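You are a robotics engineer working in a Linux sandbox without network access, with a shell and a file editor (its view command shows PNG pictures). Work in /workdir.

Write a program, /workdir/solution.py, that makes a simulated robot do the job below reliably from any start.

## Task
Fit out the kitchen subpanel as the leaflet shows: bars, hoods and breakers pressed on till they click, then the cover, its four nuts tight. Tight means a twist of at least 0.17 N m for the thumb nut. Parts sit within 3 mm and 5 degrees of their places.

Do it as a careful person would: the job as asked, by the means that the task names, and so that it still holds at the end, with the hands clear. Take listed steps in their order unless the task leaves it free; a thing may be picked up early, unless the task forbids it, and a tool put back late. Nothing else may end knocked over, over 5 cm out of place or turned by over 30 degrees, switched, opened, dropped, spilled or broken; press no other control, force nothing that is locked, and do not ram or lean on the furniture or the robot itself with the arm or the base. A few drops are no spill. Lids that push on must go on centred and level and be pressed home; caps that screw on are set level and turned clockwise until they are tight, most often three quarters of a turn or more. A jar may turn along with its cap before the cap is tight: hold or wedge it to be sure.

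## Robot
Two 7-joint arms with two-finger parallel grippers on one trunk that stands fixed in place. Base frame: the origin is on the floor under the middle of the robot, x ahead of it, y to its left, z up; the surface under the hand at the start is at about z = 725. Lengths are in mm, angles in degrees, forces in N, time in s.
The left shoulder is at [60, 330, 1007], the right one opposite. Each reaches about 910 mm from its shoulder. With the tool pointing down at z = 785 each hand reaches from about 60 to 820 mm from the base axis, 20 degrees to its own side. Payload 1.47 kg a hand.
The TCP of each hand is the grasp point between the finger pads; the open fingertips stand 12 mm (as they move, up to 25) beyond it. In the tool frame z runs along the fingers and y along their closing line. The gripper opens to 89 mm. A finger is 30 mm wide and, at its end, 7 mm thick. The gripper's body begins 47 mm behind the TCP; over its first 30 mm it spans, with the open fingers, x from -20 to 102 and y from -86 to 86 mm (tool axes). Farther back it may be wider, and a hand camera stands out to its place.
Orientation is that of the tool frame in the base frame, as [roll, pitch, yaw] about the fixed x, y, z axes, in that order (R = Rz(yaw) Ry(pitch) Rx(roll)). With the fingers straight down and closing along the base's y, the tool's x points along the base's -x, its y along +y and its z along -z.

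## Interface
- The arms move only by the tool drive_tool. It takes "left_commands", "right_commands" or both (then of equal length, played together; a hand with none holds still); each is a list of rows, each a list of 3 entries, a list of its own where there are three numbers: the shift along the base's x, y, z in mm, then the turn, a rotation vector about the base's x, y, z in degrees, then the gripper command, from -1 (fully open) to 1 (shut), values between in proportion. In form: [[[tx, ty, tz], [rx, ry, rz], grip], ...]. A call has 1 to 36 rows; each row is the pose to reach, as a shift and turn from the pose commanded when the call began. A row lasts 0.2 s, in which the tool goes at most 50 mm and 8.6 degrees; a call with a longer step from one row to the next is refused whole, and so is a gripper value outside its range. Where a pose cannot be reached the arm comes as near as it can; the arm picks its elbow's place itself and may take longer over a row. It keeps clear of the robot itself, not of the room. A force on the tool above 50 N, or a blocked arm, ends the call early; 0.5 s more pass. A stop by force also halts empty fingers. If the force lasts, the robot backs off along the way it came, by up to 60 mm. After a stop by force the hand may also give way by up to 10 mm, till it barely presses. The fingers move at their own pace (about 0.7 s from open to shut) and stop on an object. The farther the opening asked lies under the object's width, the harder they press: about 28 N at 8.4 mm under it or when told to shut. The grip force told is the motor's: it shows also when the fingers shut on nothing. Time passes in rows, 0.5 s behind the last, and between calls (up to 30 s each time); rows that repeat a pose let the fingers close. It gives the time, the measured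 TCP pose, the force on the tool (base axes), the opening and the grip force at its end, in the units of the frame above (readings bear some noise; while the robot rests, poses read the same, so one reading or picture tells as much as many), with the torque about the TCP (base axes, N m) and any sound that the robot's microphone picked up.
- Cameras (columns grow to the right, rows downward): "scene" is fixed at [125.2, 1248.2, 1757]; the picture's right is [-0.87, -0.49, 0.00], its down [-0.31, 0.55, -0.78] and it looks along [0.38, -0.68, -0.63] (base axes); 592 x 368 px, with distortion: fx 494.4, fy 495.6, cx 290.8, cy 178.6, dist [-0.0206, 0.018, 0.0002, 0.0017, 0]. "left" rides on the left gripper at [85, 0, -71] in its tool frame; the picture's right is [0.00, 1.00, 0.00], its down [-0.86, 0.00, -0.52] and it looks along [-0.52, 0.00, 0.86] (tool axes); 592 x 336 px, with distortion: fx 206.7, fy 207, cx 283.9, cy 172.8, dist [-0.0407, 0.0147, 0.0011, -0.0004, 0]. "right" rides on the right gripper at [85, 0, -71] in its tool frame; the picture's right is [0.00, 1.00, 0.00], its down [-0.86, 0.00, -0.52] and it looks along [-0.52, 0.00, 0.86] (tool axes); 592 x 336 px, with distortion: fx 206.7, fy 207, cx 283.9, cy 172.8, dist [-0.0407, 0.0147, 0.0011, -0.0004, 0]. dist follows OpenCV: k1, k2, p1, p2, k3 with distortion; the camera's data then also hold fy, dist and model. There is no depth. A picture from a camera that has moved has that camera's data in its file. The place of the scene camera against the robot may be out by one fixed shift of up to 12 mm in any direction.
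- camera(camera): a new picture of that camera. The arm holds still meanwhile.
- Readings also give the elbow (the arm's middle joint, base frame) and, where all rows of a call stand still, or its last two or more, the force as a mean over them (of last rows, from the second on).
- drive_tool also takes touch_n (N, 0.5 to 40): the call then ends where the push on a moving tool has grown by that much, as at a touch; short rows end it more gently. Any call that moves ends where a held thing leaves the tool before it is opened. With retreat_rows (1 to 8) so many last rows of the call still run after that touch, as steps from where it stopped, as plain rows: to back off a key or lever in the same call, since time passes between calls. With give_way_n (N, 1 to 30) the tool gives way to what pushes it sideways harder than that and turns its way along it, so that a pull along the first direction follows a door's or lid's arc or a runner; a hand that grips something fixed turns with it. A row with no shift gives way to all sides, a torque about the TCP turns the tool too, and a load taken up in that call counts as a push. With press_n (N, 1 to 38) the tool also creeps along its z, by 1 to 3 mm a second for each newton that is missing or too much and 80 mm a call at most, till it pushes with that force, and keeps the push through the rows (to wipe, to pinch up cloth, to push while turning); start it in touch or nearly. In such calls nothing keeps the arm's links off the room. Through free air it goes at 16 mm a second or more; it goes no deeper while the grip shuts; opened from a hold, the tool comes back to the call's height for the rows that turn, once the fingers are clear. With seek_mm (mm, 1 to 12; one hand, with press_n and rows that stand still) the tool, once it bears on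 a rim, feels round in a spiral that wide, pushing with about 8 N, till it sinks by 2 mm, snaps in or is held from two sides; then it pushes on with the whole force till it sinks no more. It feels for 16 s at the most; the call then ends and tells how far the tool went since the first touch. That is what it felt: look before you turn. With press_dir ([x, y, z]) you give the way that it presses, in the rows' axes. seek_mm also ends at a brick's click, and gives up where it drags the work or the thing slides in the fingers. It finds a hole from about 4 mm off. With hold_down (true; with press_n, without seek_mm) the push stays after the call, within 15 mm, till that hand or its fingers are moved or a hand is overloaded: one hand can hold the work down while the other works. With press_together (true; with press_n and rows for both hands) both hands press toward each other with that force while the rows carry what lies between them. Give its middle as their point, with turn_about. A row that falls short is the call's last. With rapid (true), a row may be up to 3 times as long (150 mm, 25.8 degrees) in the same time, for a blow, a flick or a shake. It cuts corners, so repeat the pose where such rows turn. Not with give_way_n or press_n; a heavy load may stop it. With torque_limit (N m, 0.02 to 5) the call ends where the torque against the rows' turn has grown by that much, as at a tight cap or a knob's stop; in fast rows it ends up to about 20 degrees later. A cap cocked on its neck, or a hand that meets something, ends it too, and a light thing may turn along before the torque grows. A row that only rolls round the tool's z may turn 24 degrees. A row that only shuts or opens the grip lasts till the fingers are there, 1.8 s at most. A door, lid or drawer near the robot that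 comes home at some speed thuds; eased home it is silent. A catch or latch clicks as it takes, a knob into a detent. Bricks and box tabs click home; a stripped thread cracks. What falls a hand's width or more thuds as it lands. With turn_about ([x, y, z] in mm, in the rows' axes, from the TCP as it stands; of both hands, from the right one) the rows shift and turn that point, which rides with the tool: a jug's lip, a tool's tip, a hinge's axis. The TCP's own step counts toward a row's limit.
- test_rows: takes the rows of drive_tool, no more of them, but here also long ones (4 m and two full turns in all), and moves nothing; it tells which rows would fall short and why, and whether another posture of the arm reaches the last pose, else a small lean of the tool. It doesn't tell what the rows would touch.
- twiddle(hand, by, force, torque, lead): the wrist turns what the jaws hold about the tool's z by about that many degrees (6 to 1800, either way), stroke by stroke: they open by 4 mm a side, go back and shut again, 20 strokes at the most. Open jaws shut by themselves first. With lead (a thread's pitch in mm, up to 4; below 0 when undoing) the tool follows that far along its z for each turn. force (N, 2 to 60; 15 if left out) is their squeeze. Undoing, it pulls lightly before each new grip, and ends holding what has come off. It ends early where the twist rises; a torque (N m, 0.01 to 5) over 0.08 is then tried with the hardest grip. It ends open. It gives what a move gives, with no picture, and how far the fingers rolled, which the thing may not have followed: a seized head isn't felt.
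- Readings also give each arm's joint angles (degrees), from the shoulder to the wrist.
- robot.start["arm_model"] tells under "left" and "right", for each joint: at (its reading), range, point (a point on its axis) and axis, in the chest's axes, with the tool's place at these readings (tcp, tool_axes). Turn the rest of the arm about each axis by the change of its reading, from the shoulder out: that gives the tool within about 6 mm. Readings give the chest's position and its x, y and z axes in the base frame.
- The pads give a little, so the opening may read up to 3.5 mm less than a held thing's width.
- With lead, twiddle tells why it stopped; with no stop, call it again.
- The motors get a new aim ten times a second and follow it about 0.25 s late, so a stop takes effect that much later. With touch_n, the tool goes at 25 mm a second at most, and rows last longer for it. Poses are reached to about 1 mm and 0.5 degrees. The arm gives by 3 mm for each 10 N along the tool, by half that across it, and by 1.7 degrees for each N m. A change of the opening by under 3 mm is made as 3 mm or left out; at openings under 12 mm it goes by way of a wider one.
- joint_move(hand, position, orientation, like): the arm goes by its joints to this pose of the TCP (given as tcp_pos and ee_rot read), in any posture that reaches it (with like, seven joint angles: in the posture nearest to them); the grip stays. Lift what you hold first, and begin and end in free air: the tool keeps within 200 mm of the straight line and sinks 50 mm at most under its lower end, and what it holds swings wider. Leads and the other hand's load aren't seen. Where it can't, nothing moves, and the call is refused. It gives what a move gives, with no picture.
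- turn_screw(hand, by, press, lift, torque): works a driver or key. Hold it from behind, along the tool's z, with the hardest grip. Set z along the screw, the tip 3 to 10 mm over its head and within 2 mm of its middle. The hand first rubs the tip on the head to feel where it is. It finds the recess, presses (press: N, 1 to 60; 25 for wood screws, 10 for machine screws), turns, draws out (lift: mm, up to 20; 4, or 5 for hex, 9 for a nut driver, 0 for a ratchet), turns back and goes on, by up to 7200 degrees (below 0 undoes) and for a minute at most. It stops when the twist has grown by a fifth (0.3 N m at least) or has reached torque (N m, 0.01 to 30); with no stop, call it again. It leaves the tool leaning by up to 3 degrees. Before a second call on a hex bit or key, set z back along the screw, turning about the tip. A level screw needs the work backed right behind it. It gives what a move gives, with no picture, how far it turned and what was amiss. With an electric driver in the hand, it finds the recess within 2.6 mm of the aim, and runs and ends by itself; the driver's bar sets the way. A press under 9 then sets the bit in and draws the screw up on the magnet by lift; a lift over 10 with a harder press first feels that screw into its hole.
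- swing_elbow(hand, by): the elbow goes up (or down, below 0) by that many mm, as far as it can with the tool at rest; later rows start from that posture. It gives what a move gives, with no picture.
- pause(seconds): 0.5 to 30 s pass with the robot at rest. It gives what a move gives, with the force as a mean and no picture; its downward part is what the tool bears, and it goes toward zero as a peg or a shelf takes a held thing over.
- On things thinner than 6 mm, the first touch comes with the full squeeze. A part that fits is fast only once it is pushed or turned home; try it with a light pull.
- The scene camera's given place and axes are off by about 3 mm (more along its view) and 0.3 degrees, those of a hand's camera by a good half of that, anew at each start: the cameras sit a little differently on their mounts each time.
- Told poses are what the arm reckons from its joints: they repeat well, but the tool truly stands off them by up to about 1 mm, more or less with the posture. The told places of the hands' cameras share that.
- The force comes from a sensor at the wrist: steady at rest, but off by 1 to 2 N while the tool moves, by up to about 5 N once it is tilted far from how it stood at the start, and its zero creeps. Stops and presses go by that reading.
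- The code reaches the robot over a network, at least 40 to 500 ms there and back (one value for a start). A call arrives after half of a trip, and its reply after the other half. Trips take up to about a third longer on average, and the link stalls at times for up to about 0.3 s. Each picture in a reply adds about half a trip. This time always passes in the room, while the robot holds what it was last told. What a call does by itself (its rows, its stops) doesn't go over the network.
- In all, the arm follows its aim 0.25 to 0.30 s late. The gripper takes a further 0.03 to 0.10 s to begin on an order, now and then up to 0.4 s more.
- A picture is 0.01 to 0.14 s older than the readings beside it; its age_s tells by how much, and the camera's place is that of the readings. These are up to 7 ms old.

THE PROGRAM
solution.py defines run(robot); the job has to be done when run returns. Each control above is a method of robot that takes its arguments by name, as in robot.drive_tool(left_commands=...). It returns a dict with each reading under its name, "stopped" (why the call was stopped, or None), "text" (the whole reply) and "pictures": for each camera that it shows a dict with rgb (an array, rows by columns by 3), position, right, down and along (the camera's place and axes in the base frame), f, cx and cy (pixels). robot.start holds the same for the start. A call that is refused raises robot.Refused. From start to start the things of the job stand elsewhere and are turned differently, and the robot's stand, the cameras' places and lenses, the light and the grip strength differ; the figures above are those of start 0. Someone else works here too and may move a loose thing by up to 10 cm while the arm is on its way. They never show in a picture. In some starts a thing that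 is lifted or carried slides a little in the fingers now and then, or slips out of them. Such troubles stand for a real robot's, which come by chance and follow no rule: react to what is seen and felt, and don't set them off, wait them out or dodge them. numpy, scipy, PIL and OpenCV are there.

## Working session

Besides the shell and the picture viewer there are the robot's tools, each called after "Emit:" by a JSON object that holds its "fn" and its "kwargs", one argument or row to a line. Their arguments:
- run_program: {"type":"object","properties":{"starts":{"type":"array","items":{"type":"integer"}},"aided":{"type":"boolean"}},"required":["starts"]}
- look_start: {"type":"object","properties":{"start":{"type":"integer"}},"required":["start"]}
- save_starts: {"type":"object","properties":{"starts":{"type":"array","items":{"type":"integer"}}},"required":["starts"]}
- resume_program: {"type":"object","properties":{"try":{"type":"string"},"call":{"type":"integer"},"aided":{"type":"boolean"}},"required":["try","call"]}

Start 0 reads:
t: 0.0
left_tcp_pos: [393.8, 244.0, 1087.9]
left_ee_rot: [-180.0, 0.0, 180.0]
left_contact_force: [0.0, 0.0, 0.0]
left_ft_torque: [0.0, 0.0, 0.0]
left_opening: 88.8
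left_finger_force: 0.0
left_joint angles: [86.2, -46.2, -46.0, 119.5, -31.4, 95.4, -132.8]
left_elbow: [84.8, 518.0, 1235.9]
right_tcp_pos: [448.9, -113.0, 1026.6]
right_ee_rot: [180.0, 0.0, 180.0]
right_contact_force: [0.0, 0.0, 0.0]
right_ft_torque: [0.0, 0.0, 0.0]
right_opening: 88.8
right_finger_force: 0.0
right_joint angles: [33.5, -6.4, -4.1, 114.2, -0.5, 72.2, -150.4]
right_elbow: [78.0, -323.1, 1303.9]
chest position: [-0.0, -0.0, 1006.9]
chest axes: [[1.0, -0.0004, 0.0], [0.0004, 1.0, 0.0], [0.0, 0.0, 1.0]]
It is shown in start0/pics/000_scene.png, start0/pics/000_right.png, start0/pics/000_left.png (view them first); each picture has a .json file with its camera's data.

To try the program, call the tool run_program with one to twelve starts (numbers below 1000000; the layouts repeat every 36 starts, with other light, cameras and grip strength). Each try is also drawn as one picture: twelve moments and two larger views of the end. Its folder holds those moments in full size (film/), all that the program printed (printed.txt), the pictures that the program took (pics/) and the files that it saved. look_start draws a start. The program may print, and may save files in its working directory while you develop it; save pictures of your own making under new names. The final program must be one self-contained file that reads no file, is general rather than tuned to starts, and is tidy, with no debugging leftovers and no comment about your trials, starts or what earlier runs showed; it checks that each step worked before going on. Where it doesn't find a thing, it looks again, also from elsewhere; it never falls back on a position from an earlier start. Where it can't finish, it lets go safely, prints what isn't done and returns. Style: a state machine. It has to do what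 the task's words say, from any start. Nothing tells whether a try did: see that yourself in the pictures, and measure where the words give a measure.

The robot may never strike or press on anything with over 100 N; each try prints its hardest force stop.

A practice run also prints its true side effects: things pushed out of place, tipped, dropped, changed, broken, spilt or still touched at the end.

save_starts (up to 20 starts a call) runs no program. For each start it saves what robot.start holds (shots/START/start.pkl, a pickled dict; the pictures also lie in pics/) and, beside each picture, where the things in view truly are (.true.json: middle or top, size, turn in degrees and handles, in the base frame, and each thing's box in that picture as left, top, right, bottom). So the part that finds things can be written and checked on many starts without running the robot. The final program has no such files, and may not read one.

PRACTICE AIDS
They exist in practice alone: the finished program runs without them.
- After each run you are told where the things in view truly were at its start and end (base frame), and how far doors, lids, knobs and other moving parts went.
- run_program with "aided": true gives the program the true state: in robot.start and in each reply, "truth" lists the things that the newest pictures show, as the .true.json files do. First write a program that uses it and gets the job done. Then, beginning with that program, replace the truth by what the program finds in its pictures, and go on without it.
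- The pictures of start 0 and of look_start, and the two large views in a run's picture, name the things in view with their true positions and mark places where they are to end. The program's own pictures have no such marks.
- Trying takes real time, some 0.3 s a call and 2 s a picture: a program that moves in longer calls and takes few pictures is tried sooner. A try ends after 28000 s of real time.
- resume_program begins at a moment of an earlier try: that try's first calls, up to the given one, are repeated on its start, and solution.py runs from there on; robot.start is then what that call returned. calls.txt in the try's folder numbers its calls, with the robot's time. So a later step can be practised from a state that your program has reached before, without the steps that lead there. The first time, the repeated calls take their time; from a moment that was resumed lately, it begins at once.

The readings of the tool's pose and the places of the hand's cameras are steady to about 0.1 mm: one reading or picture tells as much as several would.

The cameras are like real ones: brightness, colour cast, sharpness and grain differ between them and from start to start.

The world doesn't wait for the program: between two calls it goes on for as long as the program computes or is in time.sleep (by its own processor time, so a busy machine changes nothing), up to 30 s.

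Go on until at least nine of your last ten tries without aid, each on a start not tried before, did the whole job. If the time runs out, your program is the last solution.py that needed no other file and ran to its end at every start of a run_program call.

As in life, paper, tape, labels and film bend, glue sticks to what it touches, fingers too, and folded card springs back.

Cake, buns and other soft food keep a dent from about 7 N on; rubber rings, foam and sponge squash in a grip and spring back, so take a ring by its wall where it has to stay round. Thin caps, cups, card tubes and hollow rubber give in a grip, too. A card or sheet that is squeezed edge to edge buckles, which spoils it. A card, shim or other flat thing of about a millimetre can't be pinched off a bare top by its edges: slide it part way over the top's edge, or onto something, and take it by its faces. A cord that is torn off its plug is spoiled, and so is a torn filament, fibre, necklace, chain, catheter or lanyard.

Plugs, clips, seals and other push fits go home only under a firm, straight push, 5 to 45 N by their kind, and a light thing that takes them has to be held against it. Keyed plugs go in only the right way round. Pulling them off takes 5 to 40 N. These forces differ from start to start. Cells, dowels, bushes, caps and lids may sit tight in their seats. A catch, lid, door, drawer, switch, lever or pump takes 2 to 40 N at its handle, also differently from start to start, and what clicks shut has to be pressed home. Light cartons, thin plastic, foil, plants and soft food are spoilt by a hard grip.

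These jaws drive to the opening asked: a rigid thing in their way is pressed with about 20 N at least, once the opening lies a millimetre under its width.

```bash
cd /workdir; ls -laR . | head -50; cat start0/pics/*.json; nproc; free -g; python3 -V; pip list 2>/dev/null
```

```text
.:
total 16
drwxr-xr-x  4 agent agent 4096 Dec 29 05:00 .
drwxr-xr-x 22 root  root  4096 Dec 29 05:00 ..
drwxr-xr-x  2 agent agent 4096 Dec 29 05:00 pics
drwxr-xr-x  3 agent agent 4096 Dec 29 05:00 start0

./pics:
total 8
drwxr-xr-x 2 agent agent 4096 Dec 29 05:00 .
drwxr-xr-x 4 agent agent 4096 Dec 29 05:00 ..

./start0:
total 12
drwxr-xr-x 3 agent agent 4096 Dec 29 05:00 .
drwxr-xr-x 4 agent agent 4096 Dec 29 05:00 ..
drwxr-xr-x 2 agent agent 4096 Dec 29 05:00 pics

./start0/pics:
total 940
drwxr-xr-x 2 agent agent   4096 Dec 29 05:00 .
drwxr-xr-x 3 agent agent   4096 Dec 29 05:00 ..
-rw-r--r-- 1 agent agent    272 Jan  1  1970 000_left.json
-rw-r--r-- 1 agent agent 302948 Jan  1  1970 000_left.png
-rw-r--r-- 1 agent agent    273 Jan  1  1970 000_right.json
-rw-r--r-- 1 agent agent 314274 Jan  1  1970 000_right.png
-rw-r--r-- 1 agent agent    274 Jan  1  1970 000_scene.json
-rw-r--r-- 1 agent agent 321371 Jan  1  1970 000_scene.png
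{"position": [307.8, 243.9, 1158.6], "right": [0.0013, 1.0, -0.0008], "down": [0.856, -0.0007, 0.5171], "along": [0.5171, -0.0013, -0.856], "f": 206.7, "cx": 283.9, "cy": 172.8, "fy": 207.0, "dist": [-0.0407, 0.0147, 0.0011, -0.0004, 0], "model": "radial", "age_s": 0.024}{"position": [362.7, -112.9, 1097.9], "right": [0.0011, 1.0, -0.0005], "down": [0.8557, -0.0008, 0.5175], "along": [0.5175, -0.001, -0.8557], "f": 206.7, "cx": 283.9, "cy": 172.8, "fy": 207.0, "dist": [-0.0407, 0.0147, 0.0011, -0.0004, 0], "model": "radial", "age_s": 0.04}{"position": [125.2, 1248.2, 1757.0], "right": [-0.8709, -0.4914, 0.0], "down": [-0.3077, 0.5454, -0.7796], "along": [0.3831, -0.679, -0.6263], "f": 494.4, "cx": 290.8, "cy": 178.6, "fy": 495.6, "dist": [-0.0206, 0.018, 0.0002, 0.0017, 0], "model": "radial", "age_s": 0.038}2
               total        used        free      shared  buff/cache   available
Mem:               3           0           3           0           0           3
Swap:              0           0           0
Python 3.13.15
```

View /workdir/start0/pics/000_scene.png

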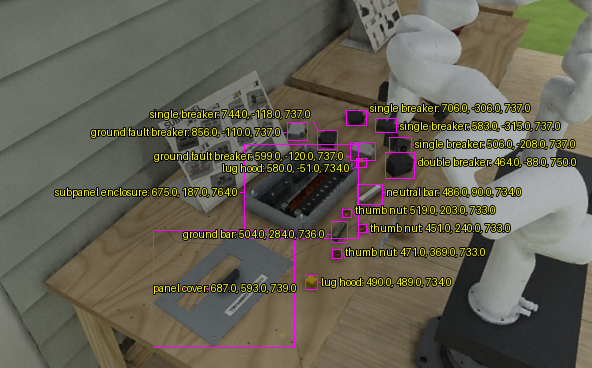

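View /workdir/start0/pics/000_right.png

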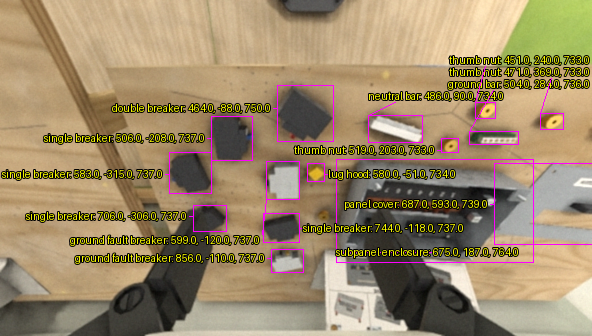

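View /workdir/start0/pics/000_left.png

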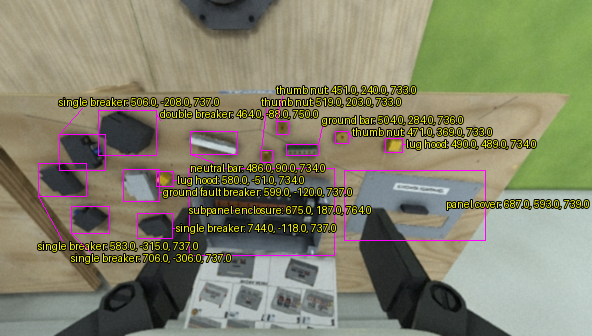

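Emit:
{"fn": "save_starts", "kwargs": {
  "starts": [0,1,2,3,4,5,6,7,8,9,10,11,12,13,14,15,16,17]
}}

```text
shots/0: start.pkl, pics/000_scene.true.json, pics/000_right.true.json, pics/000_left.true.json
shots/1: start.pkl, pics/000_scene.true.json, pics/000_right.true.json, pics/000_left.true.json
shots/2: start.pkl, pics/000_scene.true.json, pics/000_right.true.json, pics/000_left.true.json
shots/3: start.pkl, pics/000_scene.true.json, pics/000_right.true.json, pics/000_left.true.json
shots/4: start.pkl, pics/000_scene.true.json, pics/000_right.true.json, pics/000_left.true.json
shots/5: start.pkl, pics/000_scene.true.json, pics/000_right.true.json, pics/000_left.true.json
shots/6: start.pkl, pics/000_scene.true.json, pics/000_right.true.json, pics/000_left.true.json
shots/7: start.pkl, pics/000_scene.true.json, pics/000_right.true.json, pics/000_left.true.json
shots/8: start.pkl, pics/000_scene.true.json, pics/000_right.true.json, pics/000_left.true.json
shots/9: start.pkl, pics/000_scene.true.json, pics/000_right.true.json, pics/000_left.true.json
shots/10: start.pkl, pics/000_scene.true.json, pics/000_right.true.json, pics/000_left.true.json
shots/11: start.pkl, pics/000_scene.true.json, pics/000_right.true.json, pics/000_left.true.json
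shots/12: start.pkl, pics/000_scene.true.json, pics/000_right.true.json, pics/000_left.true.json
shots/13: start.pkl, pics/000_scene.true.json, pics/000_right.true.json, pics/000_left.true.json
shots/14: start.pkl, pics/000_scene.true.json, pics/000_right.true.json, pics/000_left.true.json
shots/15: start.pkl, pics/000_scene.true.json, pics/000_right.true.json, pics/000_left.true.json
shots/16: start.pkl, pics/000_scene.true.json, pics/000_right.true.json, pics/000_left.true.json
shots/17: start.pkl, pics/000_scene.true.json, pics/000_right.true.json, pics/000_left.true.json
```

Emit:
{"fn": "save_starts", "kwargs": {
  "starts": [18,19,20,21,22,23,24,25,26,27,28,29,30,31,32,33,34,35]
}}

```text
shots/18: start.pkl, pics/000_scene.true.json, pics/000_right.true.json, pics/000_left.true.json
shots/19: start.pkl, pics/000_scene.true.json, pics/000_right.true.json, pics/000_left.true.json
shots/20: start.pkl, pics/000_scene.true.json, pics/000_right.true.json, pics/000_left.true.json
shots/21: start.pkl, pics/000_scene.true.json, pics/000_right.true.json, pics/000_left.true.json
shots/22: start.pkl, pics/000_scene.true.json, pics/000_right.true.json, pics/000_left.true.json
shots/23: start.pkl, pics/000_scene.true.json, pics/000_right.true.json, pics/000_left.true.json
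shots/24: start.pkl, pics/000_scene.true.json, pics/000_right.true.json, pics/000_left.true.json
shots/25: start.pkl, pics/000_scene.true.json, pics/000_right.true.json, pics/000_left.true.json
shots/26: start.pkl, pics/000_scene.true.json, pics/000_right.true.json, pics/000_left.true.json
shots/27: start.pkl, pics/000_scene.true.json, pics/000_right.true.json, pics/000_left.true.json
shots/28: start.pkl, pics/000_scene.true.json, pics/000_right.true.json, pics/000_left.true.json
shots/29: start.pkl, pics/000_scene.true.json, pics/000_right.true.json, pics/000_left.true.json
shots/30: start.pkl, pics/000_scene.true.json, pics/000_right.true.json, pics/000_left.true.json
shots/31: start.pkl, pics/000_scene.true.json, pics/000_right.true.json, pics/000_left.true.json
shots/32: start.pkl, pics/000_scene.true.json, pics/000_right.true.json, pics/000_left.true.json
shots/33: start.pkl, pics/000_scene.true.json, pics/000_right.true.json, pics/000_left.true.json
shots/34: start.pkl, pics/000_scene.true.json, pics/000_right.true.json, pics/000_left.true.json
shots/35: start.pkl, pics/000_scene.true.json, pics/000_right.true.json, pics/000_left.true.json
```

```bash
cd /workdir; python3 -c "
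import json,collections
for s in range(36):
    th={}
    for c in ['scene','left','right']:
        for t in json.load(open(f'shots/{s}/pics/000_{c}.true.json'))['things']:
            th[(t['name'],tuple(t['centre']))]=t
    cnt=collections.Counter(k[0] for k in th)
    e=[t for t in th.values() if 'encl' in t['name']][0]
    cv=[t for t in th.values() if 'cover' in t['name']]
    print(s,e['centre'],e['size'],e['yaw'],[(c['centre'],c['yaw'],c['tilt']) for c in cv],dict(cnt))
"

```

```text
0 [675.0, 187.0, 764.0] [320.0, 210.0, 78.0] -96.0 [([687.0, 593.0, 739.0], 83.0, 0)] {'subpanel enclosure': 1, 'panel cover': 1, 'neutral bar': 1, 'ground bar': 1, 'lug hood': 2, 'double breaker': 1, 'ground fault breaker': 2, 'single breaker': 4, 'thumb nut': 3}
1 [667.0, 324.0, 764.0] [320.0, 210.0, 78.0] -93.0 [([640.0, 658.0, 739.0], -8.0, 0)] {'subpanel enclosure': 1, 'panel cover': 1, 'neutral bar': 1, 'ground bar': 1, 'lug hood': 2, 'double breaker': 1, 'ground fault breaker': 2, 'single breaker': 4, 'thumb nut': 3}
2 [707.0, 153.0, 764.0] [320.0, 210.0, 78.0] 92.0 [([623.0, 562.0, 739.0], 2.0, 0)] {'subpanel enclosure': 1, 'panel cover': 1, 'neutral bar': 1, 'ground bar': 1, 'lug hood': 2, 'double breaker': 1, 'ground fault breaker': 2, 'single breaker': 4, 'thumb nut': 3}
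3 [692.0, 153.0, 764.0] [320.0, 210.0, 78.0] 89.0 [([599.0, 554.0, 739.0], 71.0, 0)] {'subpanel enclosure': 1, 'panel cover': 1, 'neutral bar': 1, 'ground bar': 1, 'lug hood': 2, 'double breaker': 1, 'ground fault breaker': 2, 'single breaker': 4, 'thumb nut': 3}
4 [697.0, 105.0, 764.0] [320.0, 210.0, 78.0] -87.0 [([629.0, 505.0, 739.0], 41.0, 0)] {'subpanel enclosure': 1, 'panel cover': 1, 'neutral bar': 1, 'ground bar': 1, 'lug hood': 2, 'double breaker': 1, 'ground fault breaker': 2, 'single breaker': 4, 'thumb nut': 3}
5 [678.0, 221.0, 764.0] [320.0, 210.0, 78.0] -84.0 [([675.0, 621.0, 739.0], 144.0, 0)] {'subpanel enclosure': 1, 'panel cover': 1, 'neutral bar': 1, 'ground bar': 1, 'lug hood': 2, 'double breaker': 1, 'ground fault breaker': 2, 'single breaker': 4, 'thumb nut': 3}
6 [687.0, 165.0, 764.0] [320.0, 210.0, 78.0] -84.0 [([627.0, 550.0, 739.0], -126.0, 0)] {'subpanel enclosure': 1, 'panel cover': 1, 'neutral bar': 1, 'ground bar': 1, 'lug hood': 2, 'double breaker': 1, 'ground fault breaker': 2, 'single breaker': 4, 'thumb nut': 3}
7 [663.0, 324.0, 764.0] [320.0, 210.0, 78.0] -84.0 [([594.0, 646.0, 739.0], 1.0, 0)] {'subpanel enclosure': 1, 'panel cover': 1, 'neutral bar': 1, 'ground bar': 1, 'lug hood': 2, 'double breaker': 1, 'ground fault breaker': 2, 'single breaker': 4, 'thumb nut': 3}
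8 [681.0, 192.0, 764.0] [320.0, 210.0, 78.0] -89.0 [([662.0, 613.0, 739.0], 180.0, 0)] {'subpanel enclosure': 1, 'panel cover': 1, 'neutral bar': 1, 'ground bar': 1, 'lug hood': 2, 'double breaker': 1, 'ground fault breaker': 2, 'single breaker': 4, 'thumb nut': 3}
9 [717.0, 114.0, 764.0] [320.0, 210.0, 78.0] -87.0 [([643.0, 484.0, 739.0], -46.0, 0)] {'subpanel enclosure': 1, 'panel cover': 1, 'neutral bar': 1, 'ground bar': 1, 'lug hood': 2, 'double breaker': 1, 'ground fault breaker': 2, 'single breaker': 4, 'thumb nut': 3}
10 [655.0, 210.0, 764.0] [320.0, 210.0, 78.0] -90.0 [([645.0, 648.0, 739.0], 179.0, 0)] {'subpanel enclosure': 1, 'panel cover': 1, 'neutral bar': 1, 'ground bar': 1, 'lug hood': 2, 'double breaker': 1, 'ground fault breaker': 2, 'single breaker': 4, 'thumb nut': 3}
11 [655.0, 260.0, 764.0] [320.0, 210.0, 78.0] -90.0 [([638.0, 627.0, 739.0], 167.0, 0)] {'subpanel enclosure': 1, 'panel cover': 1, 'neutral bar': 1, 'ground bar': 1, 'lug hood': 2, 'double breaker': 1, 'ground fault breaker': 2, 'single breaker': 4, 'thumb nut': 3}
12 [663.0, 119.0, 764.0] [320.0, 210.0, 78.0] -89.0 [([599.0, 494.0, 739.0], -61.0, 0)] {'subpanel enclosure': 1, 'panel cover': 1, 'neutral bar': 1, 'ground bar': 1, 'lug hood': 2, 'double breaker': 1, 'ground fault breaker': 2, 'single breaker': 4, 'thumb nut': 3}
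13 [688.0, 121.0, 764.0] [320.0, 210.0, 78.0] -90.0 [([611.0, 503.0, 739.0], -145.0, 0)] {'subpanel enclosure': 1, 'panel cover': 1, 'neutral bar': 1, 'ground bar': 1, 'lug hood': 2, 'double breaker': 1, 'ground fault breaker': 2, 'single breaker': 4, 'thumb nut': 3}
14 [685.0, 222.0, 764.0] [320.0, 210.0, 78.0] -93.0 [([605.0, 602.0, 739.0], 6.0, 0)] {'subpanel enclosure': 1, 'panel cover': 1, 'neutral bar': 1, 'ground bar': 1, 'lug hood': 2, 'double breaker': 1, 'ground fault breaker': 2, 'single breaker': 4, 'thumb nut': 3}
15 [739.0, 162.0, 764.0] [320.0, 210.0, 78.0] -100.0 [([655.0, 592.0, 739.0], 7.0, 0)] {'subpanel enclosure': 1, 'panel cover': 1, 'neutral bar': 1, 'ground bar': 1, 'lug hood': 2, 'double breaker': 1, 'ground fault breaker': 2, 'single breaker': 4, 'thumb nut': 3}
16 [676.0, 225.0, 764.0] [320.0, 210.0, 78.0] -86.0 [([607.0, 611.0, 739.0], 116.0, 0)] {'subpanel enclosure': 1, 'panel cover': 1, 'neutral bar': 1, 'ground bar': 1, 'lug hood': 2, 'double breaker': 1, 'ground fault breaker': 2, 'single breaker': 4, 'thumb nut': 3}
17 [663.0, 191.0, 764.0] [320.0, 210.0, 78.0] -92.0 [([639.0, 542.0, 739.0], 93.0, 0)] {'subpanel enclosure': 1, 'panel cover': 1, 'neutral bar': 1, 'ground bar': 1, 'lug hood': 2, 'double breaker': 1, 'ground fault breaker': 2, 'single breaker': 4, 'thumb nut': 3}
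18 [655.0, 110.0, 764.0] [320.0, 210.0, 78.0] -90.0 [([583.0, 523.0, 739.0], -137.0, 0)] {'subpanel enclosure': 1, 'panel cover': 1, 'neutral bar': 1, 'ground bar': 1, 'lug hood': 2, 'double breaker': 1, 'ground fault breaker': 2, 'single breaker': 4, 'thumb nut': 3}
19 [732.0, 116.0, 764.0] [320.0, 210.0, 78.0] -90.0 [([641.0, 489.0, 739.0], -110.0, 0)] {'subpanel enclosure': 1, 'panel cover': 1, 'neutral bar': 1, 'ground bar': 1, 'lug hood': 2, 'double breaker': 1, 'ground fault breaker': 2, 'single breaker': 4, 'thumb nut': 3}
20 [685.0, 294.0, 764.0] [320.0, 210.0, 78.0] -95.0 [([624.0, 700.0, 739.0], 170.0, 0)] {'subpanel enclosure': 1, 'panel cover': 1, 'neutral bar': 1, 'ground bar': 1, 'lug hood': 2, 'double breaker': 1, 'ground fault breaker': 2, 'single breaker': 4, 'thumb nut': 3}
21 [674.0, 111.0, 764.0] [320.0, 210.0, 78.0] -94.0 [([583.0, 526.0, 739.0], -98.0, 0)] {'subpanel enclosure': 1, 'panel cover': 1, 'neutral bar': 1, 'ground bar': 1, 'lug hood': 2, 'double breaker': 1, 'ground fault breaker': 2, 'single breaker': 4, 'thumb nut': 3}
22 [683.0, 268.0, 764.0] [320.0, 210.0, 78.0] -83.0 [([641.0, 649.0, 739.0], 15.0, 0)] {'subpanel enclosure': 1, 'panel cover': 1, 'neutral bar': 1, 'ground bar': 1, 'lug hood': 2, 'double breaker': 1, 'ground fault breaker': 2, 'single breaker': 4, 'thumb nut': 3}
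23 [696.0, 122.0, 764.0] [320.0, 210.0, 78.0] -88.0 [([667.0, 496.0, 739.0], -71.0, 0)] {'subpanel enclosure': 1, 'panel cover': 1, 'neutral bar': 1, 'ground bar': 1, 'lug hood': 2, 'double breaker': 1, 'ground fault breaker': 2, 'single breaker': 4, 'thumb nut': 3}
24 [719.0, 322.0, 764.0] [320.0, 210.0, 78.0] -88.0 [([692.0, 696.0, 739.0], 67.0, 0)] {'subpanel enclosure': 1, 'panel cover': 1, 'neutral bar': 1, 'ground bar': 1, 'lug hood': 2, 'double breaker': 1, 'ground fault breaker': 2, 'single breaker': 4, 'thumb nut': 3}
25 [655.0, 210.0, 764.0] [320.0, 210.0, 78.0] -90.0 [([577.0, 612.0, 739.0], 110.0, 0)] {'subpanel enclosure': 1, 'panel cover': 1, 'neutral bar': 1, 'ground bar': 1, 'lug hood': 2, 'double breaker': 1, 'ground fault breaker': 2, 'single breaker': 4, 'thumb nut': 3}
26 [685.0, 222.0, 764.0] [320.0, 210.0, 78.0] -87.0 [([677.0, 613.0, 739.0], 84.0, 0)] {'subpanel enclosure': 1, 'panel cover': 1, 'neutral bar': 1, 'ground bar': 1, 'lug hood': 2, 'double breaker': 1, 'ground fault breaker': 2, 'single breaker': 4, 'thumb nut': 3}
27 [674.0, 150.0, 764.0] [320.0, 210.0, 78.0] 85.0 [([709.0, 588.0, 739.0], -161.0, 0)] {'subpanel enclosure': 1, 'panel cover': 1, 'neutral bar': 1, 'ground bar': 1, 'lug hood': 2, 'double breaker': 1, 'ground fault breaker': 2, 'single breaker': 4, 'thumb nut': 3}
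28 [716.0, 49.0, 764.0] [320.0, 210.0, 78.0] -84.0 [([720.0, 409.0, 739.0], 86.0, 0)] {'subpanel enclosure': 1, 'panel cover': 1, 'neutral bar': 1, 'ground bar': 1, 'lug hood': 2, 'double breaker': 1, 'ground fault breaker': 2, 'single breaker': 4, 'thumb nut': 3}
29 [655.0, 110.0, 764.0] [320.0, 210.0, 78.0] -90.0 [([669.0, 514.0, 739.0], 29.0, 0)] {'subpanel enclosure': 1, 'panel cover': 1, 'neutral bar': 1, 'ground bar': 1, 'lug hood': 2, 'double breaker': 1, 'ground fault breaker': 2, 'single breaker': 4, 'thumb nut': 3}
30 [685.0, 243.0, 764.0] [320.0, 210.0, 78.0] -95.0 [([648.0, 605.0, 739.0], 175.0, 0)] {'subpanel enclosure': 1, 'panel cover': 1, 'neutral bar': 1, 'ground bar': 1, 'lug hood': 2, 'double breaker': 1, 'ground fault breaker': 2, 'single breaker': 4, 'thumb nut': 3}
31 [691.0, 159.0, 764.0] [320.0, 210.0, 78.0] -90.0 [([581.0, 565.0, 739.0], -57.0, 0)] {'subpanel enclosure': 1, 'panel cover': 1, 'neutral bar': 1, 'ground bar': 1, 'lug hood': 2, 'double breaker': 1, 'ground fault breaker': 2, 'single breaker': 4, 'thumb nut': 3}
32 [655.0, 310.0, 764.0] [320.0, 210.0, 78.0] -90.0 [([616.0, 672.0, 739.0], -151.0, 0)] {'subpanel enclosure': 1, 'panel cover': 1, 'neutral bar': 1, 'ground bar': 1, 'lug hood': 2, 'double breaker': 1, 'ground fault breaker': 2, 'single breaker': 4, 'thumb nut': 3}
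33 [670.0, 133.0, 764.0] [320.0, 210.0, 78.0] -92.0 [([641.0, 494.0, 739.0], 160.0, 0)] {'subpanel enclosure': 1, 'panel cover': 1, 'neutral bar': 1, 'ground bar': 1, 'lug hood': 2, 'double breaker': 1, 'ground fault breaker': 2, 'single breaker': 4, 'thumb nut': 3}
34 [678.0, 166.0, 764.0] [320.0, 210.0, 78.0] -82.0 [([614.0, 607.0, 739.0], -96.0, 0)] {'subpanel enclosure': 1, 'panel cover': 1, 'neutral bar': 1, 'ground bar': 1, 'lug hood': 2, 'double breaker': 1, 'ground fault breaker': 2, 'single breaker': 4, 'thumb nut': 3}
35 [672.0, 101.0, 764.0] [320.0, 210.0, 78.0] -85.0 [([628.0, 451.0, 739.0], 6.0, 0)] {'subpanel enclosure': 1, 'panel cover': 1, 'neutral bar': 1, 'ground bar': 1, 'lug hood': 2, 'double breaker': 1, 'ground fault breaker': 2, 'single breaker': 4, 'thumb nut': 3}
```

```bash
cd /workdir; mkdir -p v; python3 -c "
import cv2,numpy as np
for g in range(3):
    ims=[cv2.imread(f'shots/{s}/pics/000_scene.png') for s in range(g*12,g*12+12)]
    ims=[cv2.resize(i,(592,368)) for i in ims]
    cv2.imwrite(f'v/scenes{g}.png',np.vstack([np.hstack(ims[r*3:r*3+3]) for r in range(4)]))
"

```

```text
(no output)
```

View /workdir/v/scenes0.png

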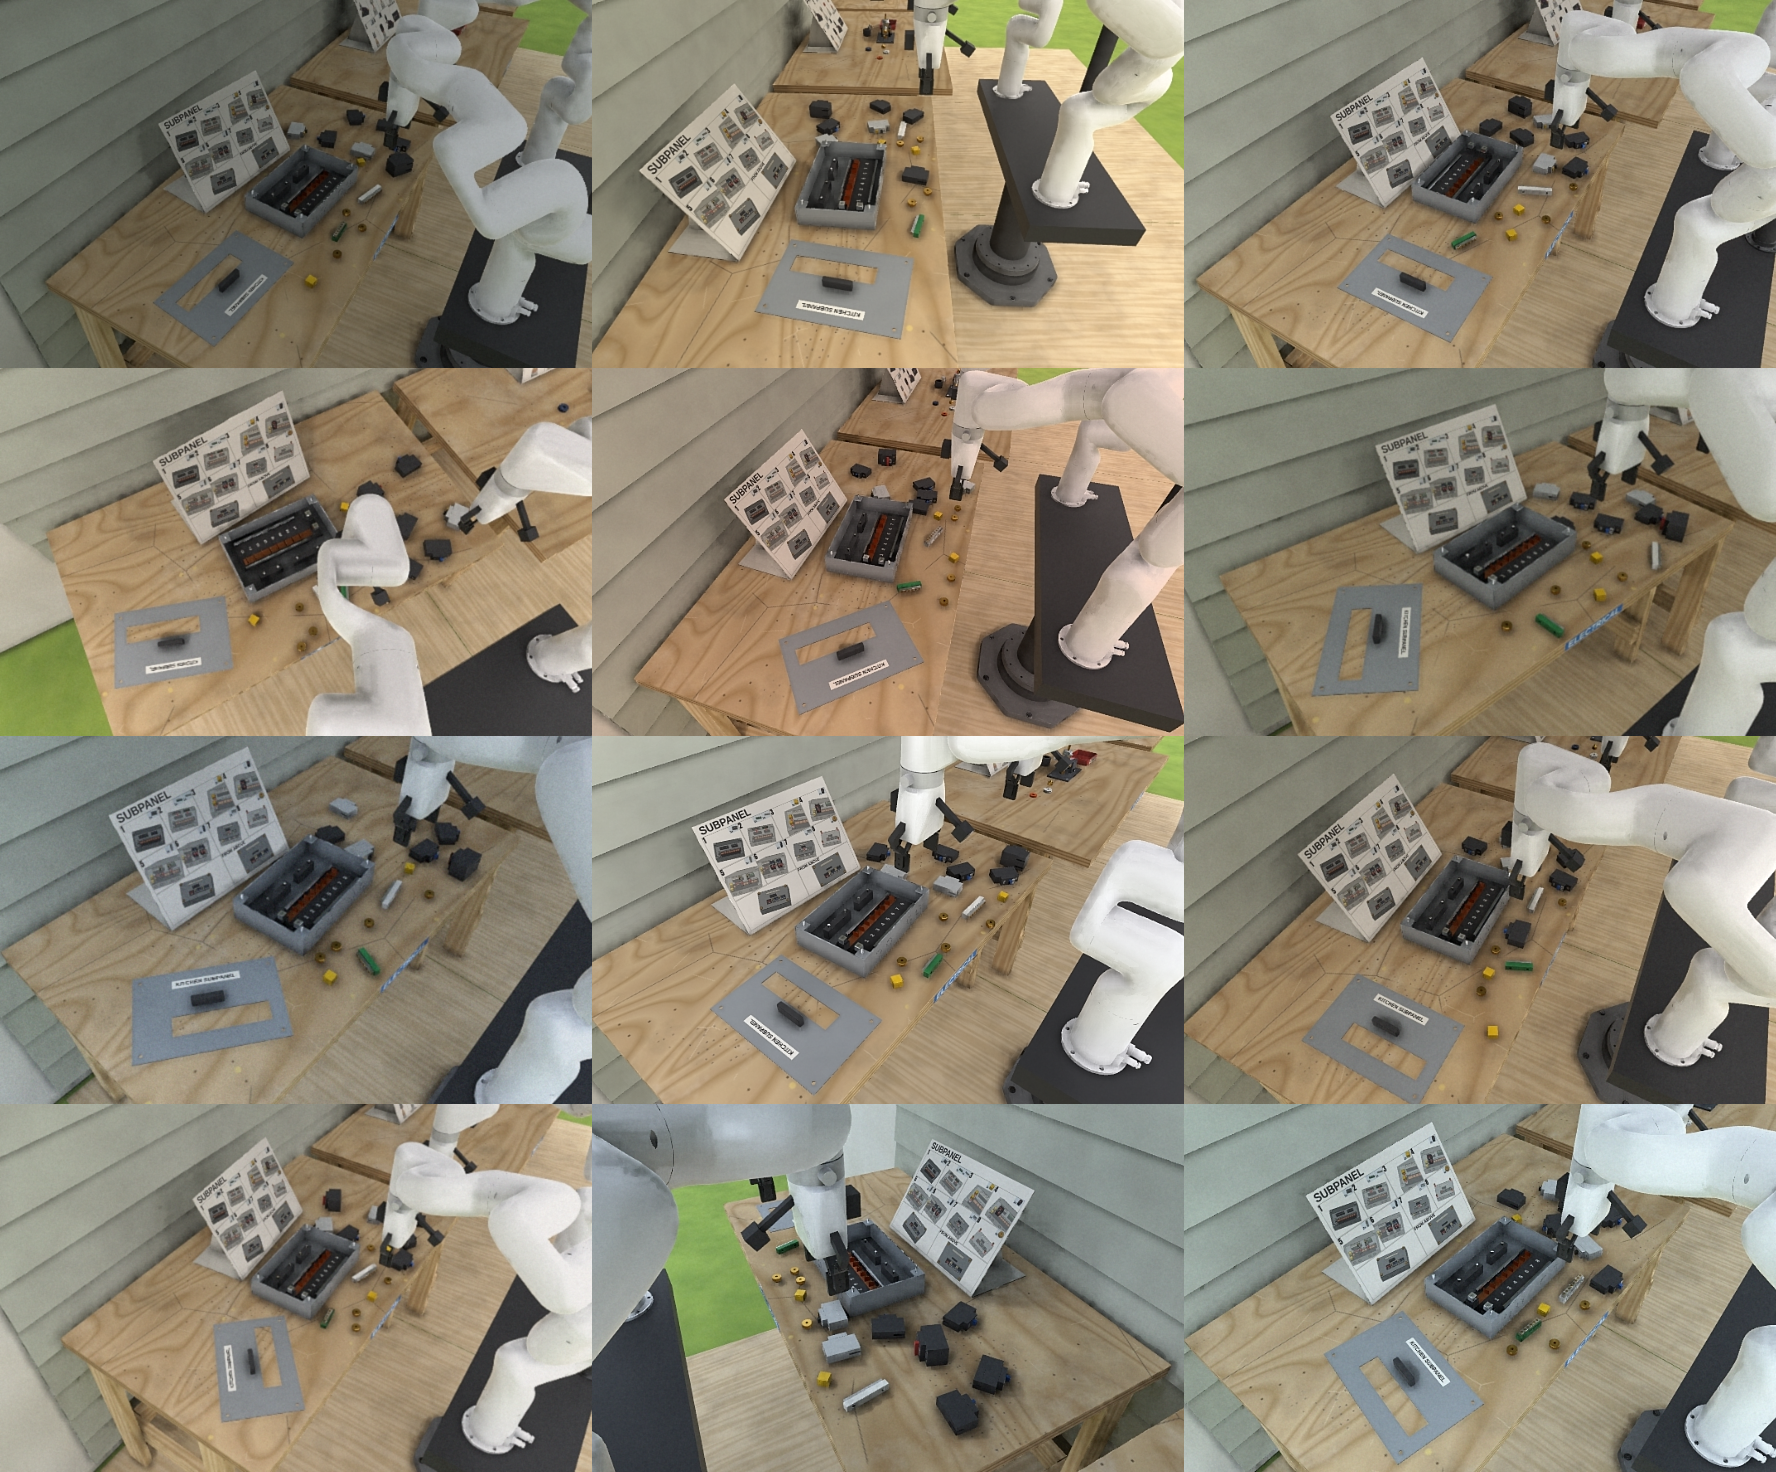

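```bash
cd /workdir; python3 -c "
import json,collections
al=collections.defaultdict(list)
for s in range(36):
    th={}
    for c in ['scene','left','right']:
        for t in json.load(open(f'shots/{s}/pics/000_{c}.true.json'))['things']:
            th[(t['name'],tuple(t['centre']))]=t
    for t in th.values(): al[t['name']].append((s,t))
for n,l in al.items():
    if 'encl' in n or 'cover' in n: continue
    print(n,l[0][1]['size'],collections.Counter((t['tilt'],t['centre'][2],tuple(t['foot_top_z'])) for s,t in l))
    xs=[t['centre'][0] for s,t in l]; ys=[t['centre'][1] for s,t in l]
    print('   x',min(xs),max(xs),'y',min(ys),max(ys), set(k for s,t in l for k in t))
"
python3 -c "
import cv2,numpy as np
for g,s in enumerate([6,7]):
    i=cv2.imread(f'shots/{s}/pics/000_scene.png')
    cv2.imwrite(f'v/big{g}.png',cv2.resize(i[0:260,80:400],None,fx=5,fy=5,interpolation=cv2.INTER_CUBIC))
"

```

```text
neutral bar [100.0, 18.0, 22.0] Counter({(90, 734.0, (725.0, 743.0)): 29, (0, 736.0, (725.0, 747.0)): 7})
   x 405.0 688.0 y -300.0 263.0 {'box', 'tilt', 'size', 'yaw', 'name', 'foot_top_z', 'centre'}
ground bar [72.0, 18.0, 22.0] Counter({(90, 734.0, (725.0, 743.0)): 27, (0, 736.0, (725.0, 747.0)): 9})
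   x 437.0 657.0 y 64.0 472.0 {'box', 'tilt', 'size', 'yaw', 'name', 'foot_top_z', 'centre'}
lug hood [23.0, 23.0, 19.0] Counter({(0, 734.0, (725.0, 744.0)): 72})
   x 401.0 757.0 y -201.0 498.0 {'box', 'tilt', 'size', 'yaw', 'name', 'foot_top_z', 'centre'}
double breaker [50.0, 76.0, 67.0] Counter({(90, 750.0, (725.0, 775.0)): 36})
   x 445.0 891.0 y -391.0 115.0 {'box', 'tilt', 'size', 'yaw', 'name', 'foot_top_z', 'centre'}
ground fault breaker [25.0, 76.0, 67.0] Counter({(90, 737.0, (725.0, 750.0)): 71, (0, 758.0, (725.0, 792.0)): 1})
   x 408.0 856.0 y -405.0 108.0 {'box', 'tilt', 'size', 'yaw', 'name', 'foot_top_z', 'centre'}
single breaker [25.0, 76.0, 67.0] Counter({(90, 737.0, (725.0, 750.0)): 140, (0, 758.0, (725.0, 792.0)): 4})
   x 425.0 895.0 y -408.0 255.0 {'box', 'tilt', 'size', 'yaw', 'name', 'foot_top_z', 'centre'}
thumb nut [25.0, 25.0, 16.0] Counter({(0, 733.0, (725.0, 741.0)): 108})
   x 400.0 880.0 y -262.0 560.0 {'box', 'tilt', 'size', 'yaw', 'name', 'foot_top_z', 'centre'}
```

View /workdir/v/big1.png

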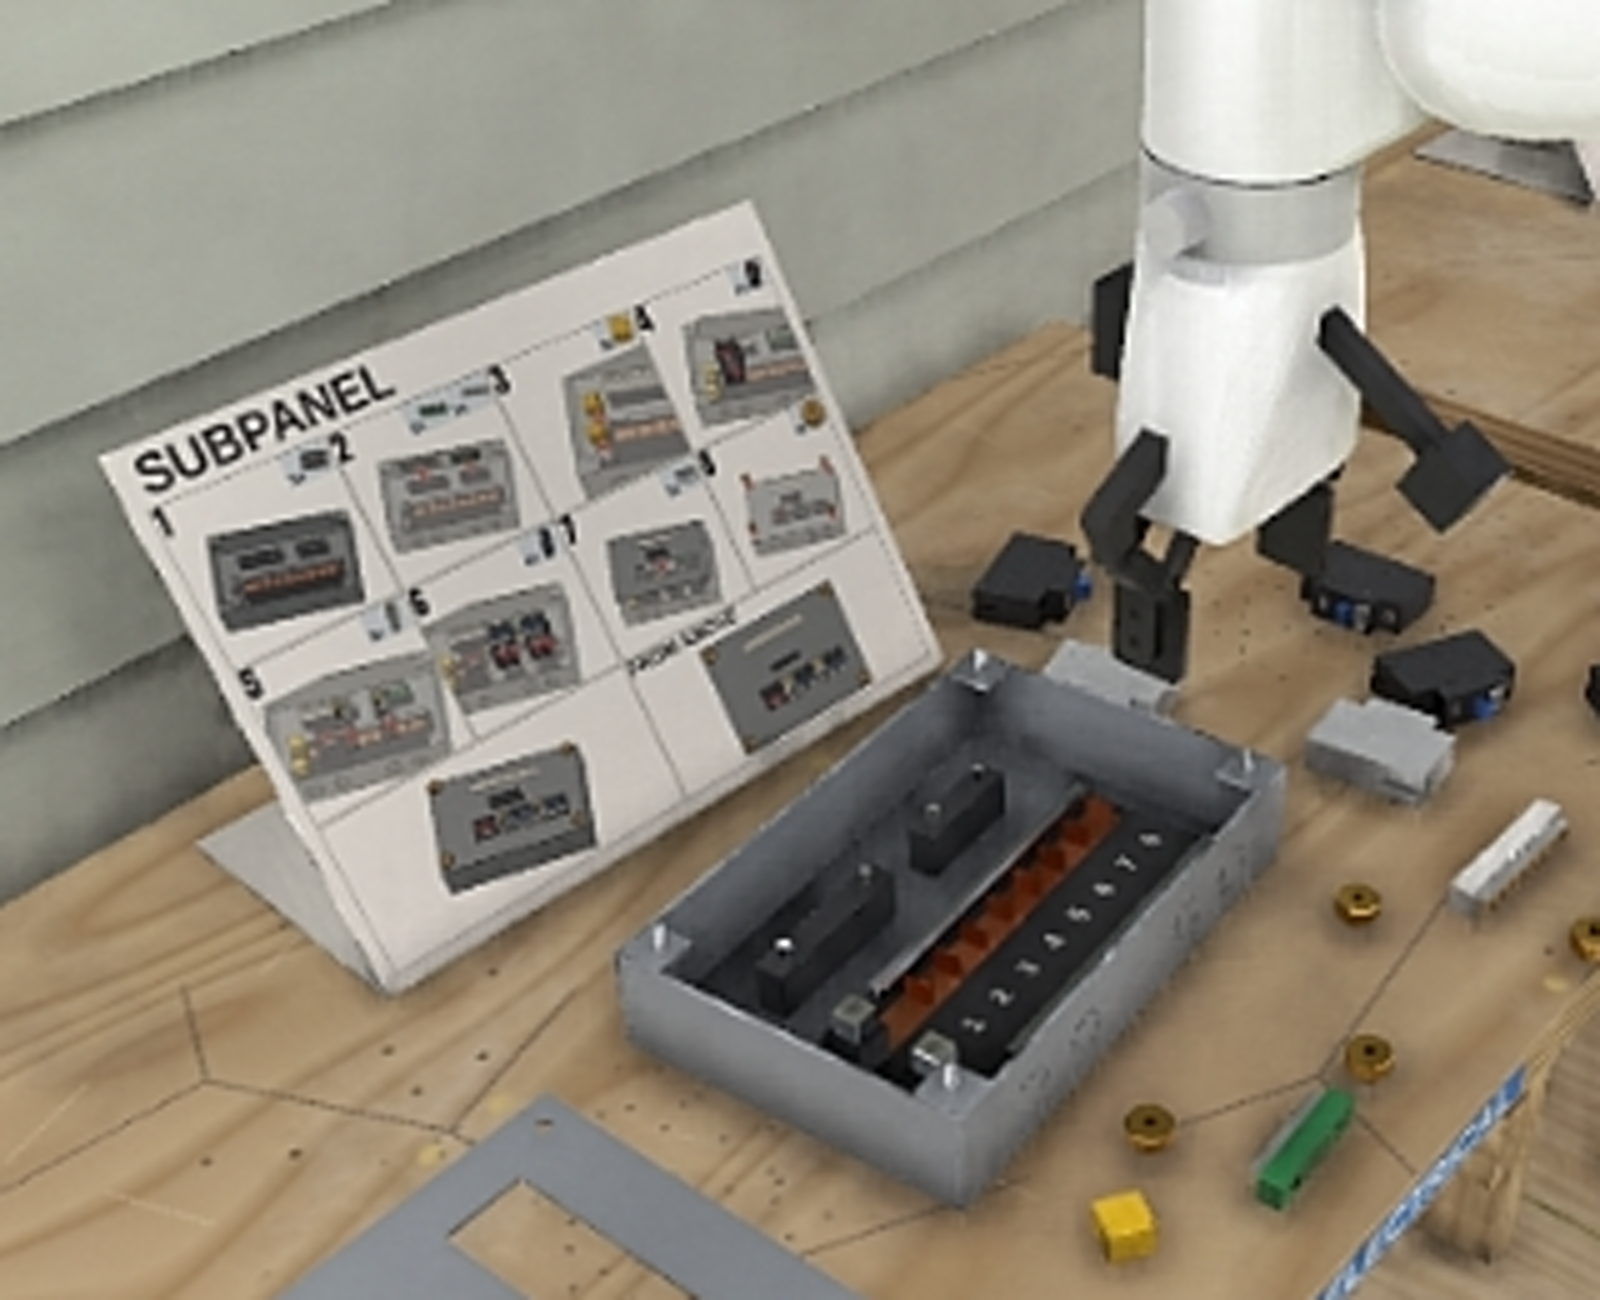

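Emit:
{"fn": "look_start", "kwargs": {
  "start": 7
}}

```text
t: 0.0
left_tcp_pos: [487.2, 365.8, 1038.7]
left_ee_rot: [-180.0, -0.1, -180.0]
left_contact_force: [0.0, 0.0, 0.0]
left_ft_torque: [0.0, 0.0, 0.0]
left_opening: 88.8
left_finger_force: 0.0
left_joint angles: [-84.4, -29.9, 64.6, 114.1, 27.1, 81.0, 152.3]
left_elbow: [94.9, 199.1, 1271.9]
right_tcp_pos: [460.3, -43.0, 1044.4]
right_ee_rot: [179.9, 0.0, -179.9]
right_contact_force: [0.0, 0.0, 0.0]
right_ft_torque: [0.0, 0.0, 0.0]
right_opening: 88.8
right_finger_force: 0.0
right_joint angles: [23.8, 2.6, 12.1, 101.2, -0.5, 76.2, -144.1]
right_elbow: [114.1, -294.2, 1296.8]
chest position: [0.0, 0.2, 1006.9]
chest axes: [[1.0, -0.0004, 0.0], [0.0004, 1.0, 0.0], [0.0, 0.0, 1.0]]
pictures: runs/003_start7/pics/000_scene.png, runs/003_start7/pics/000_right.png, runs/003_start7/pics/000_left.png
```

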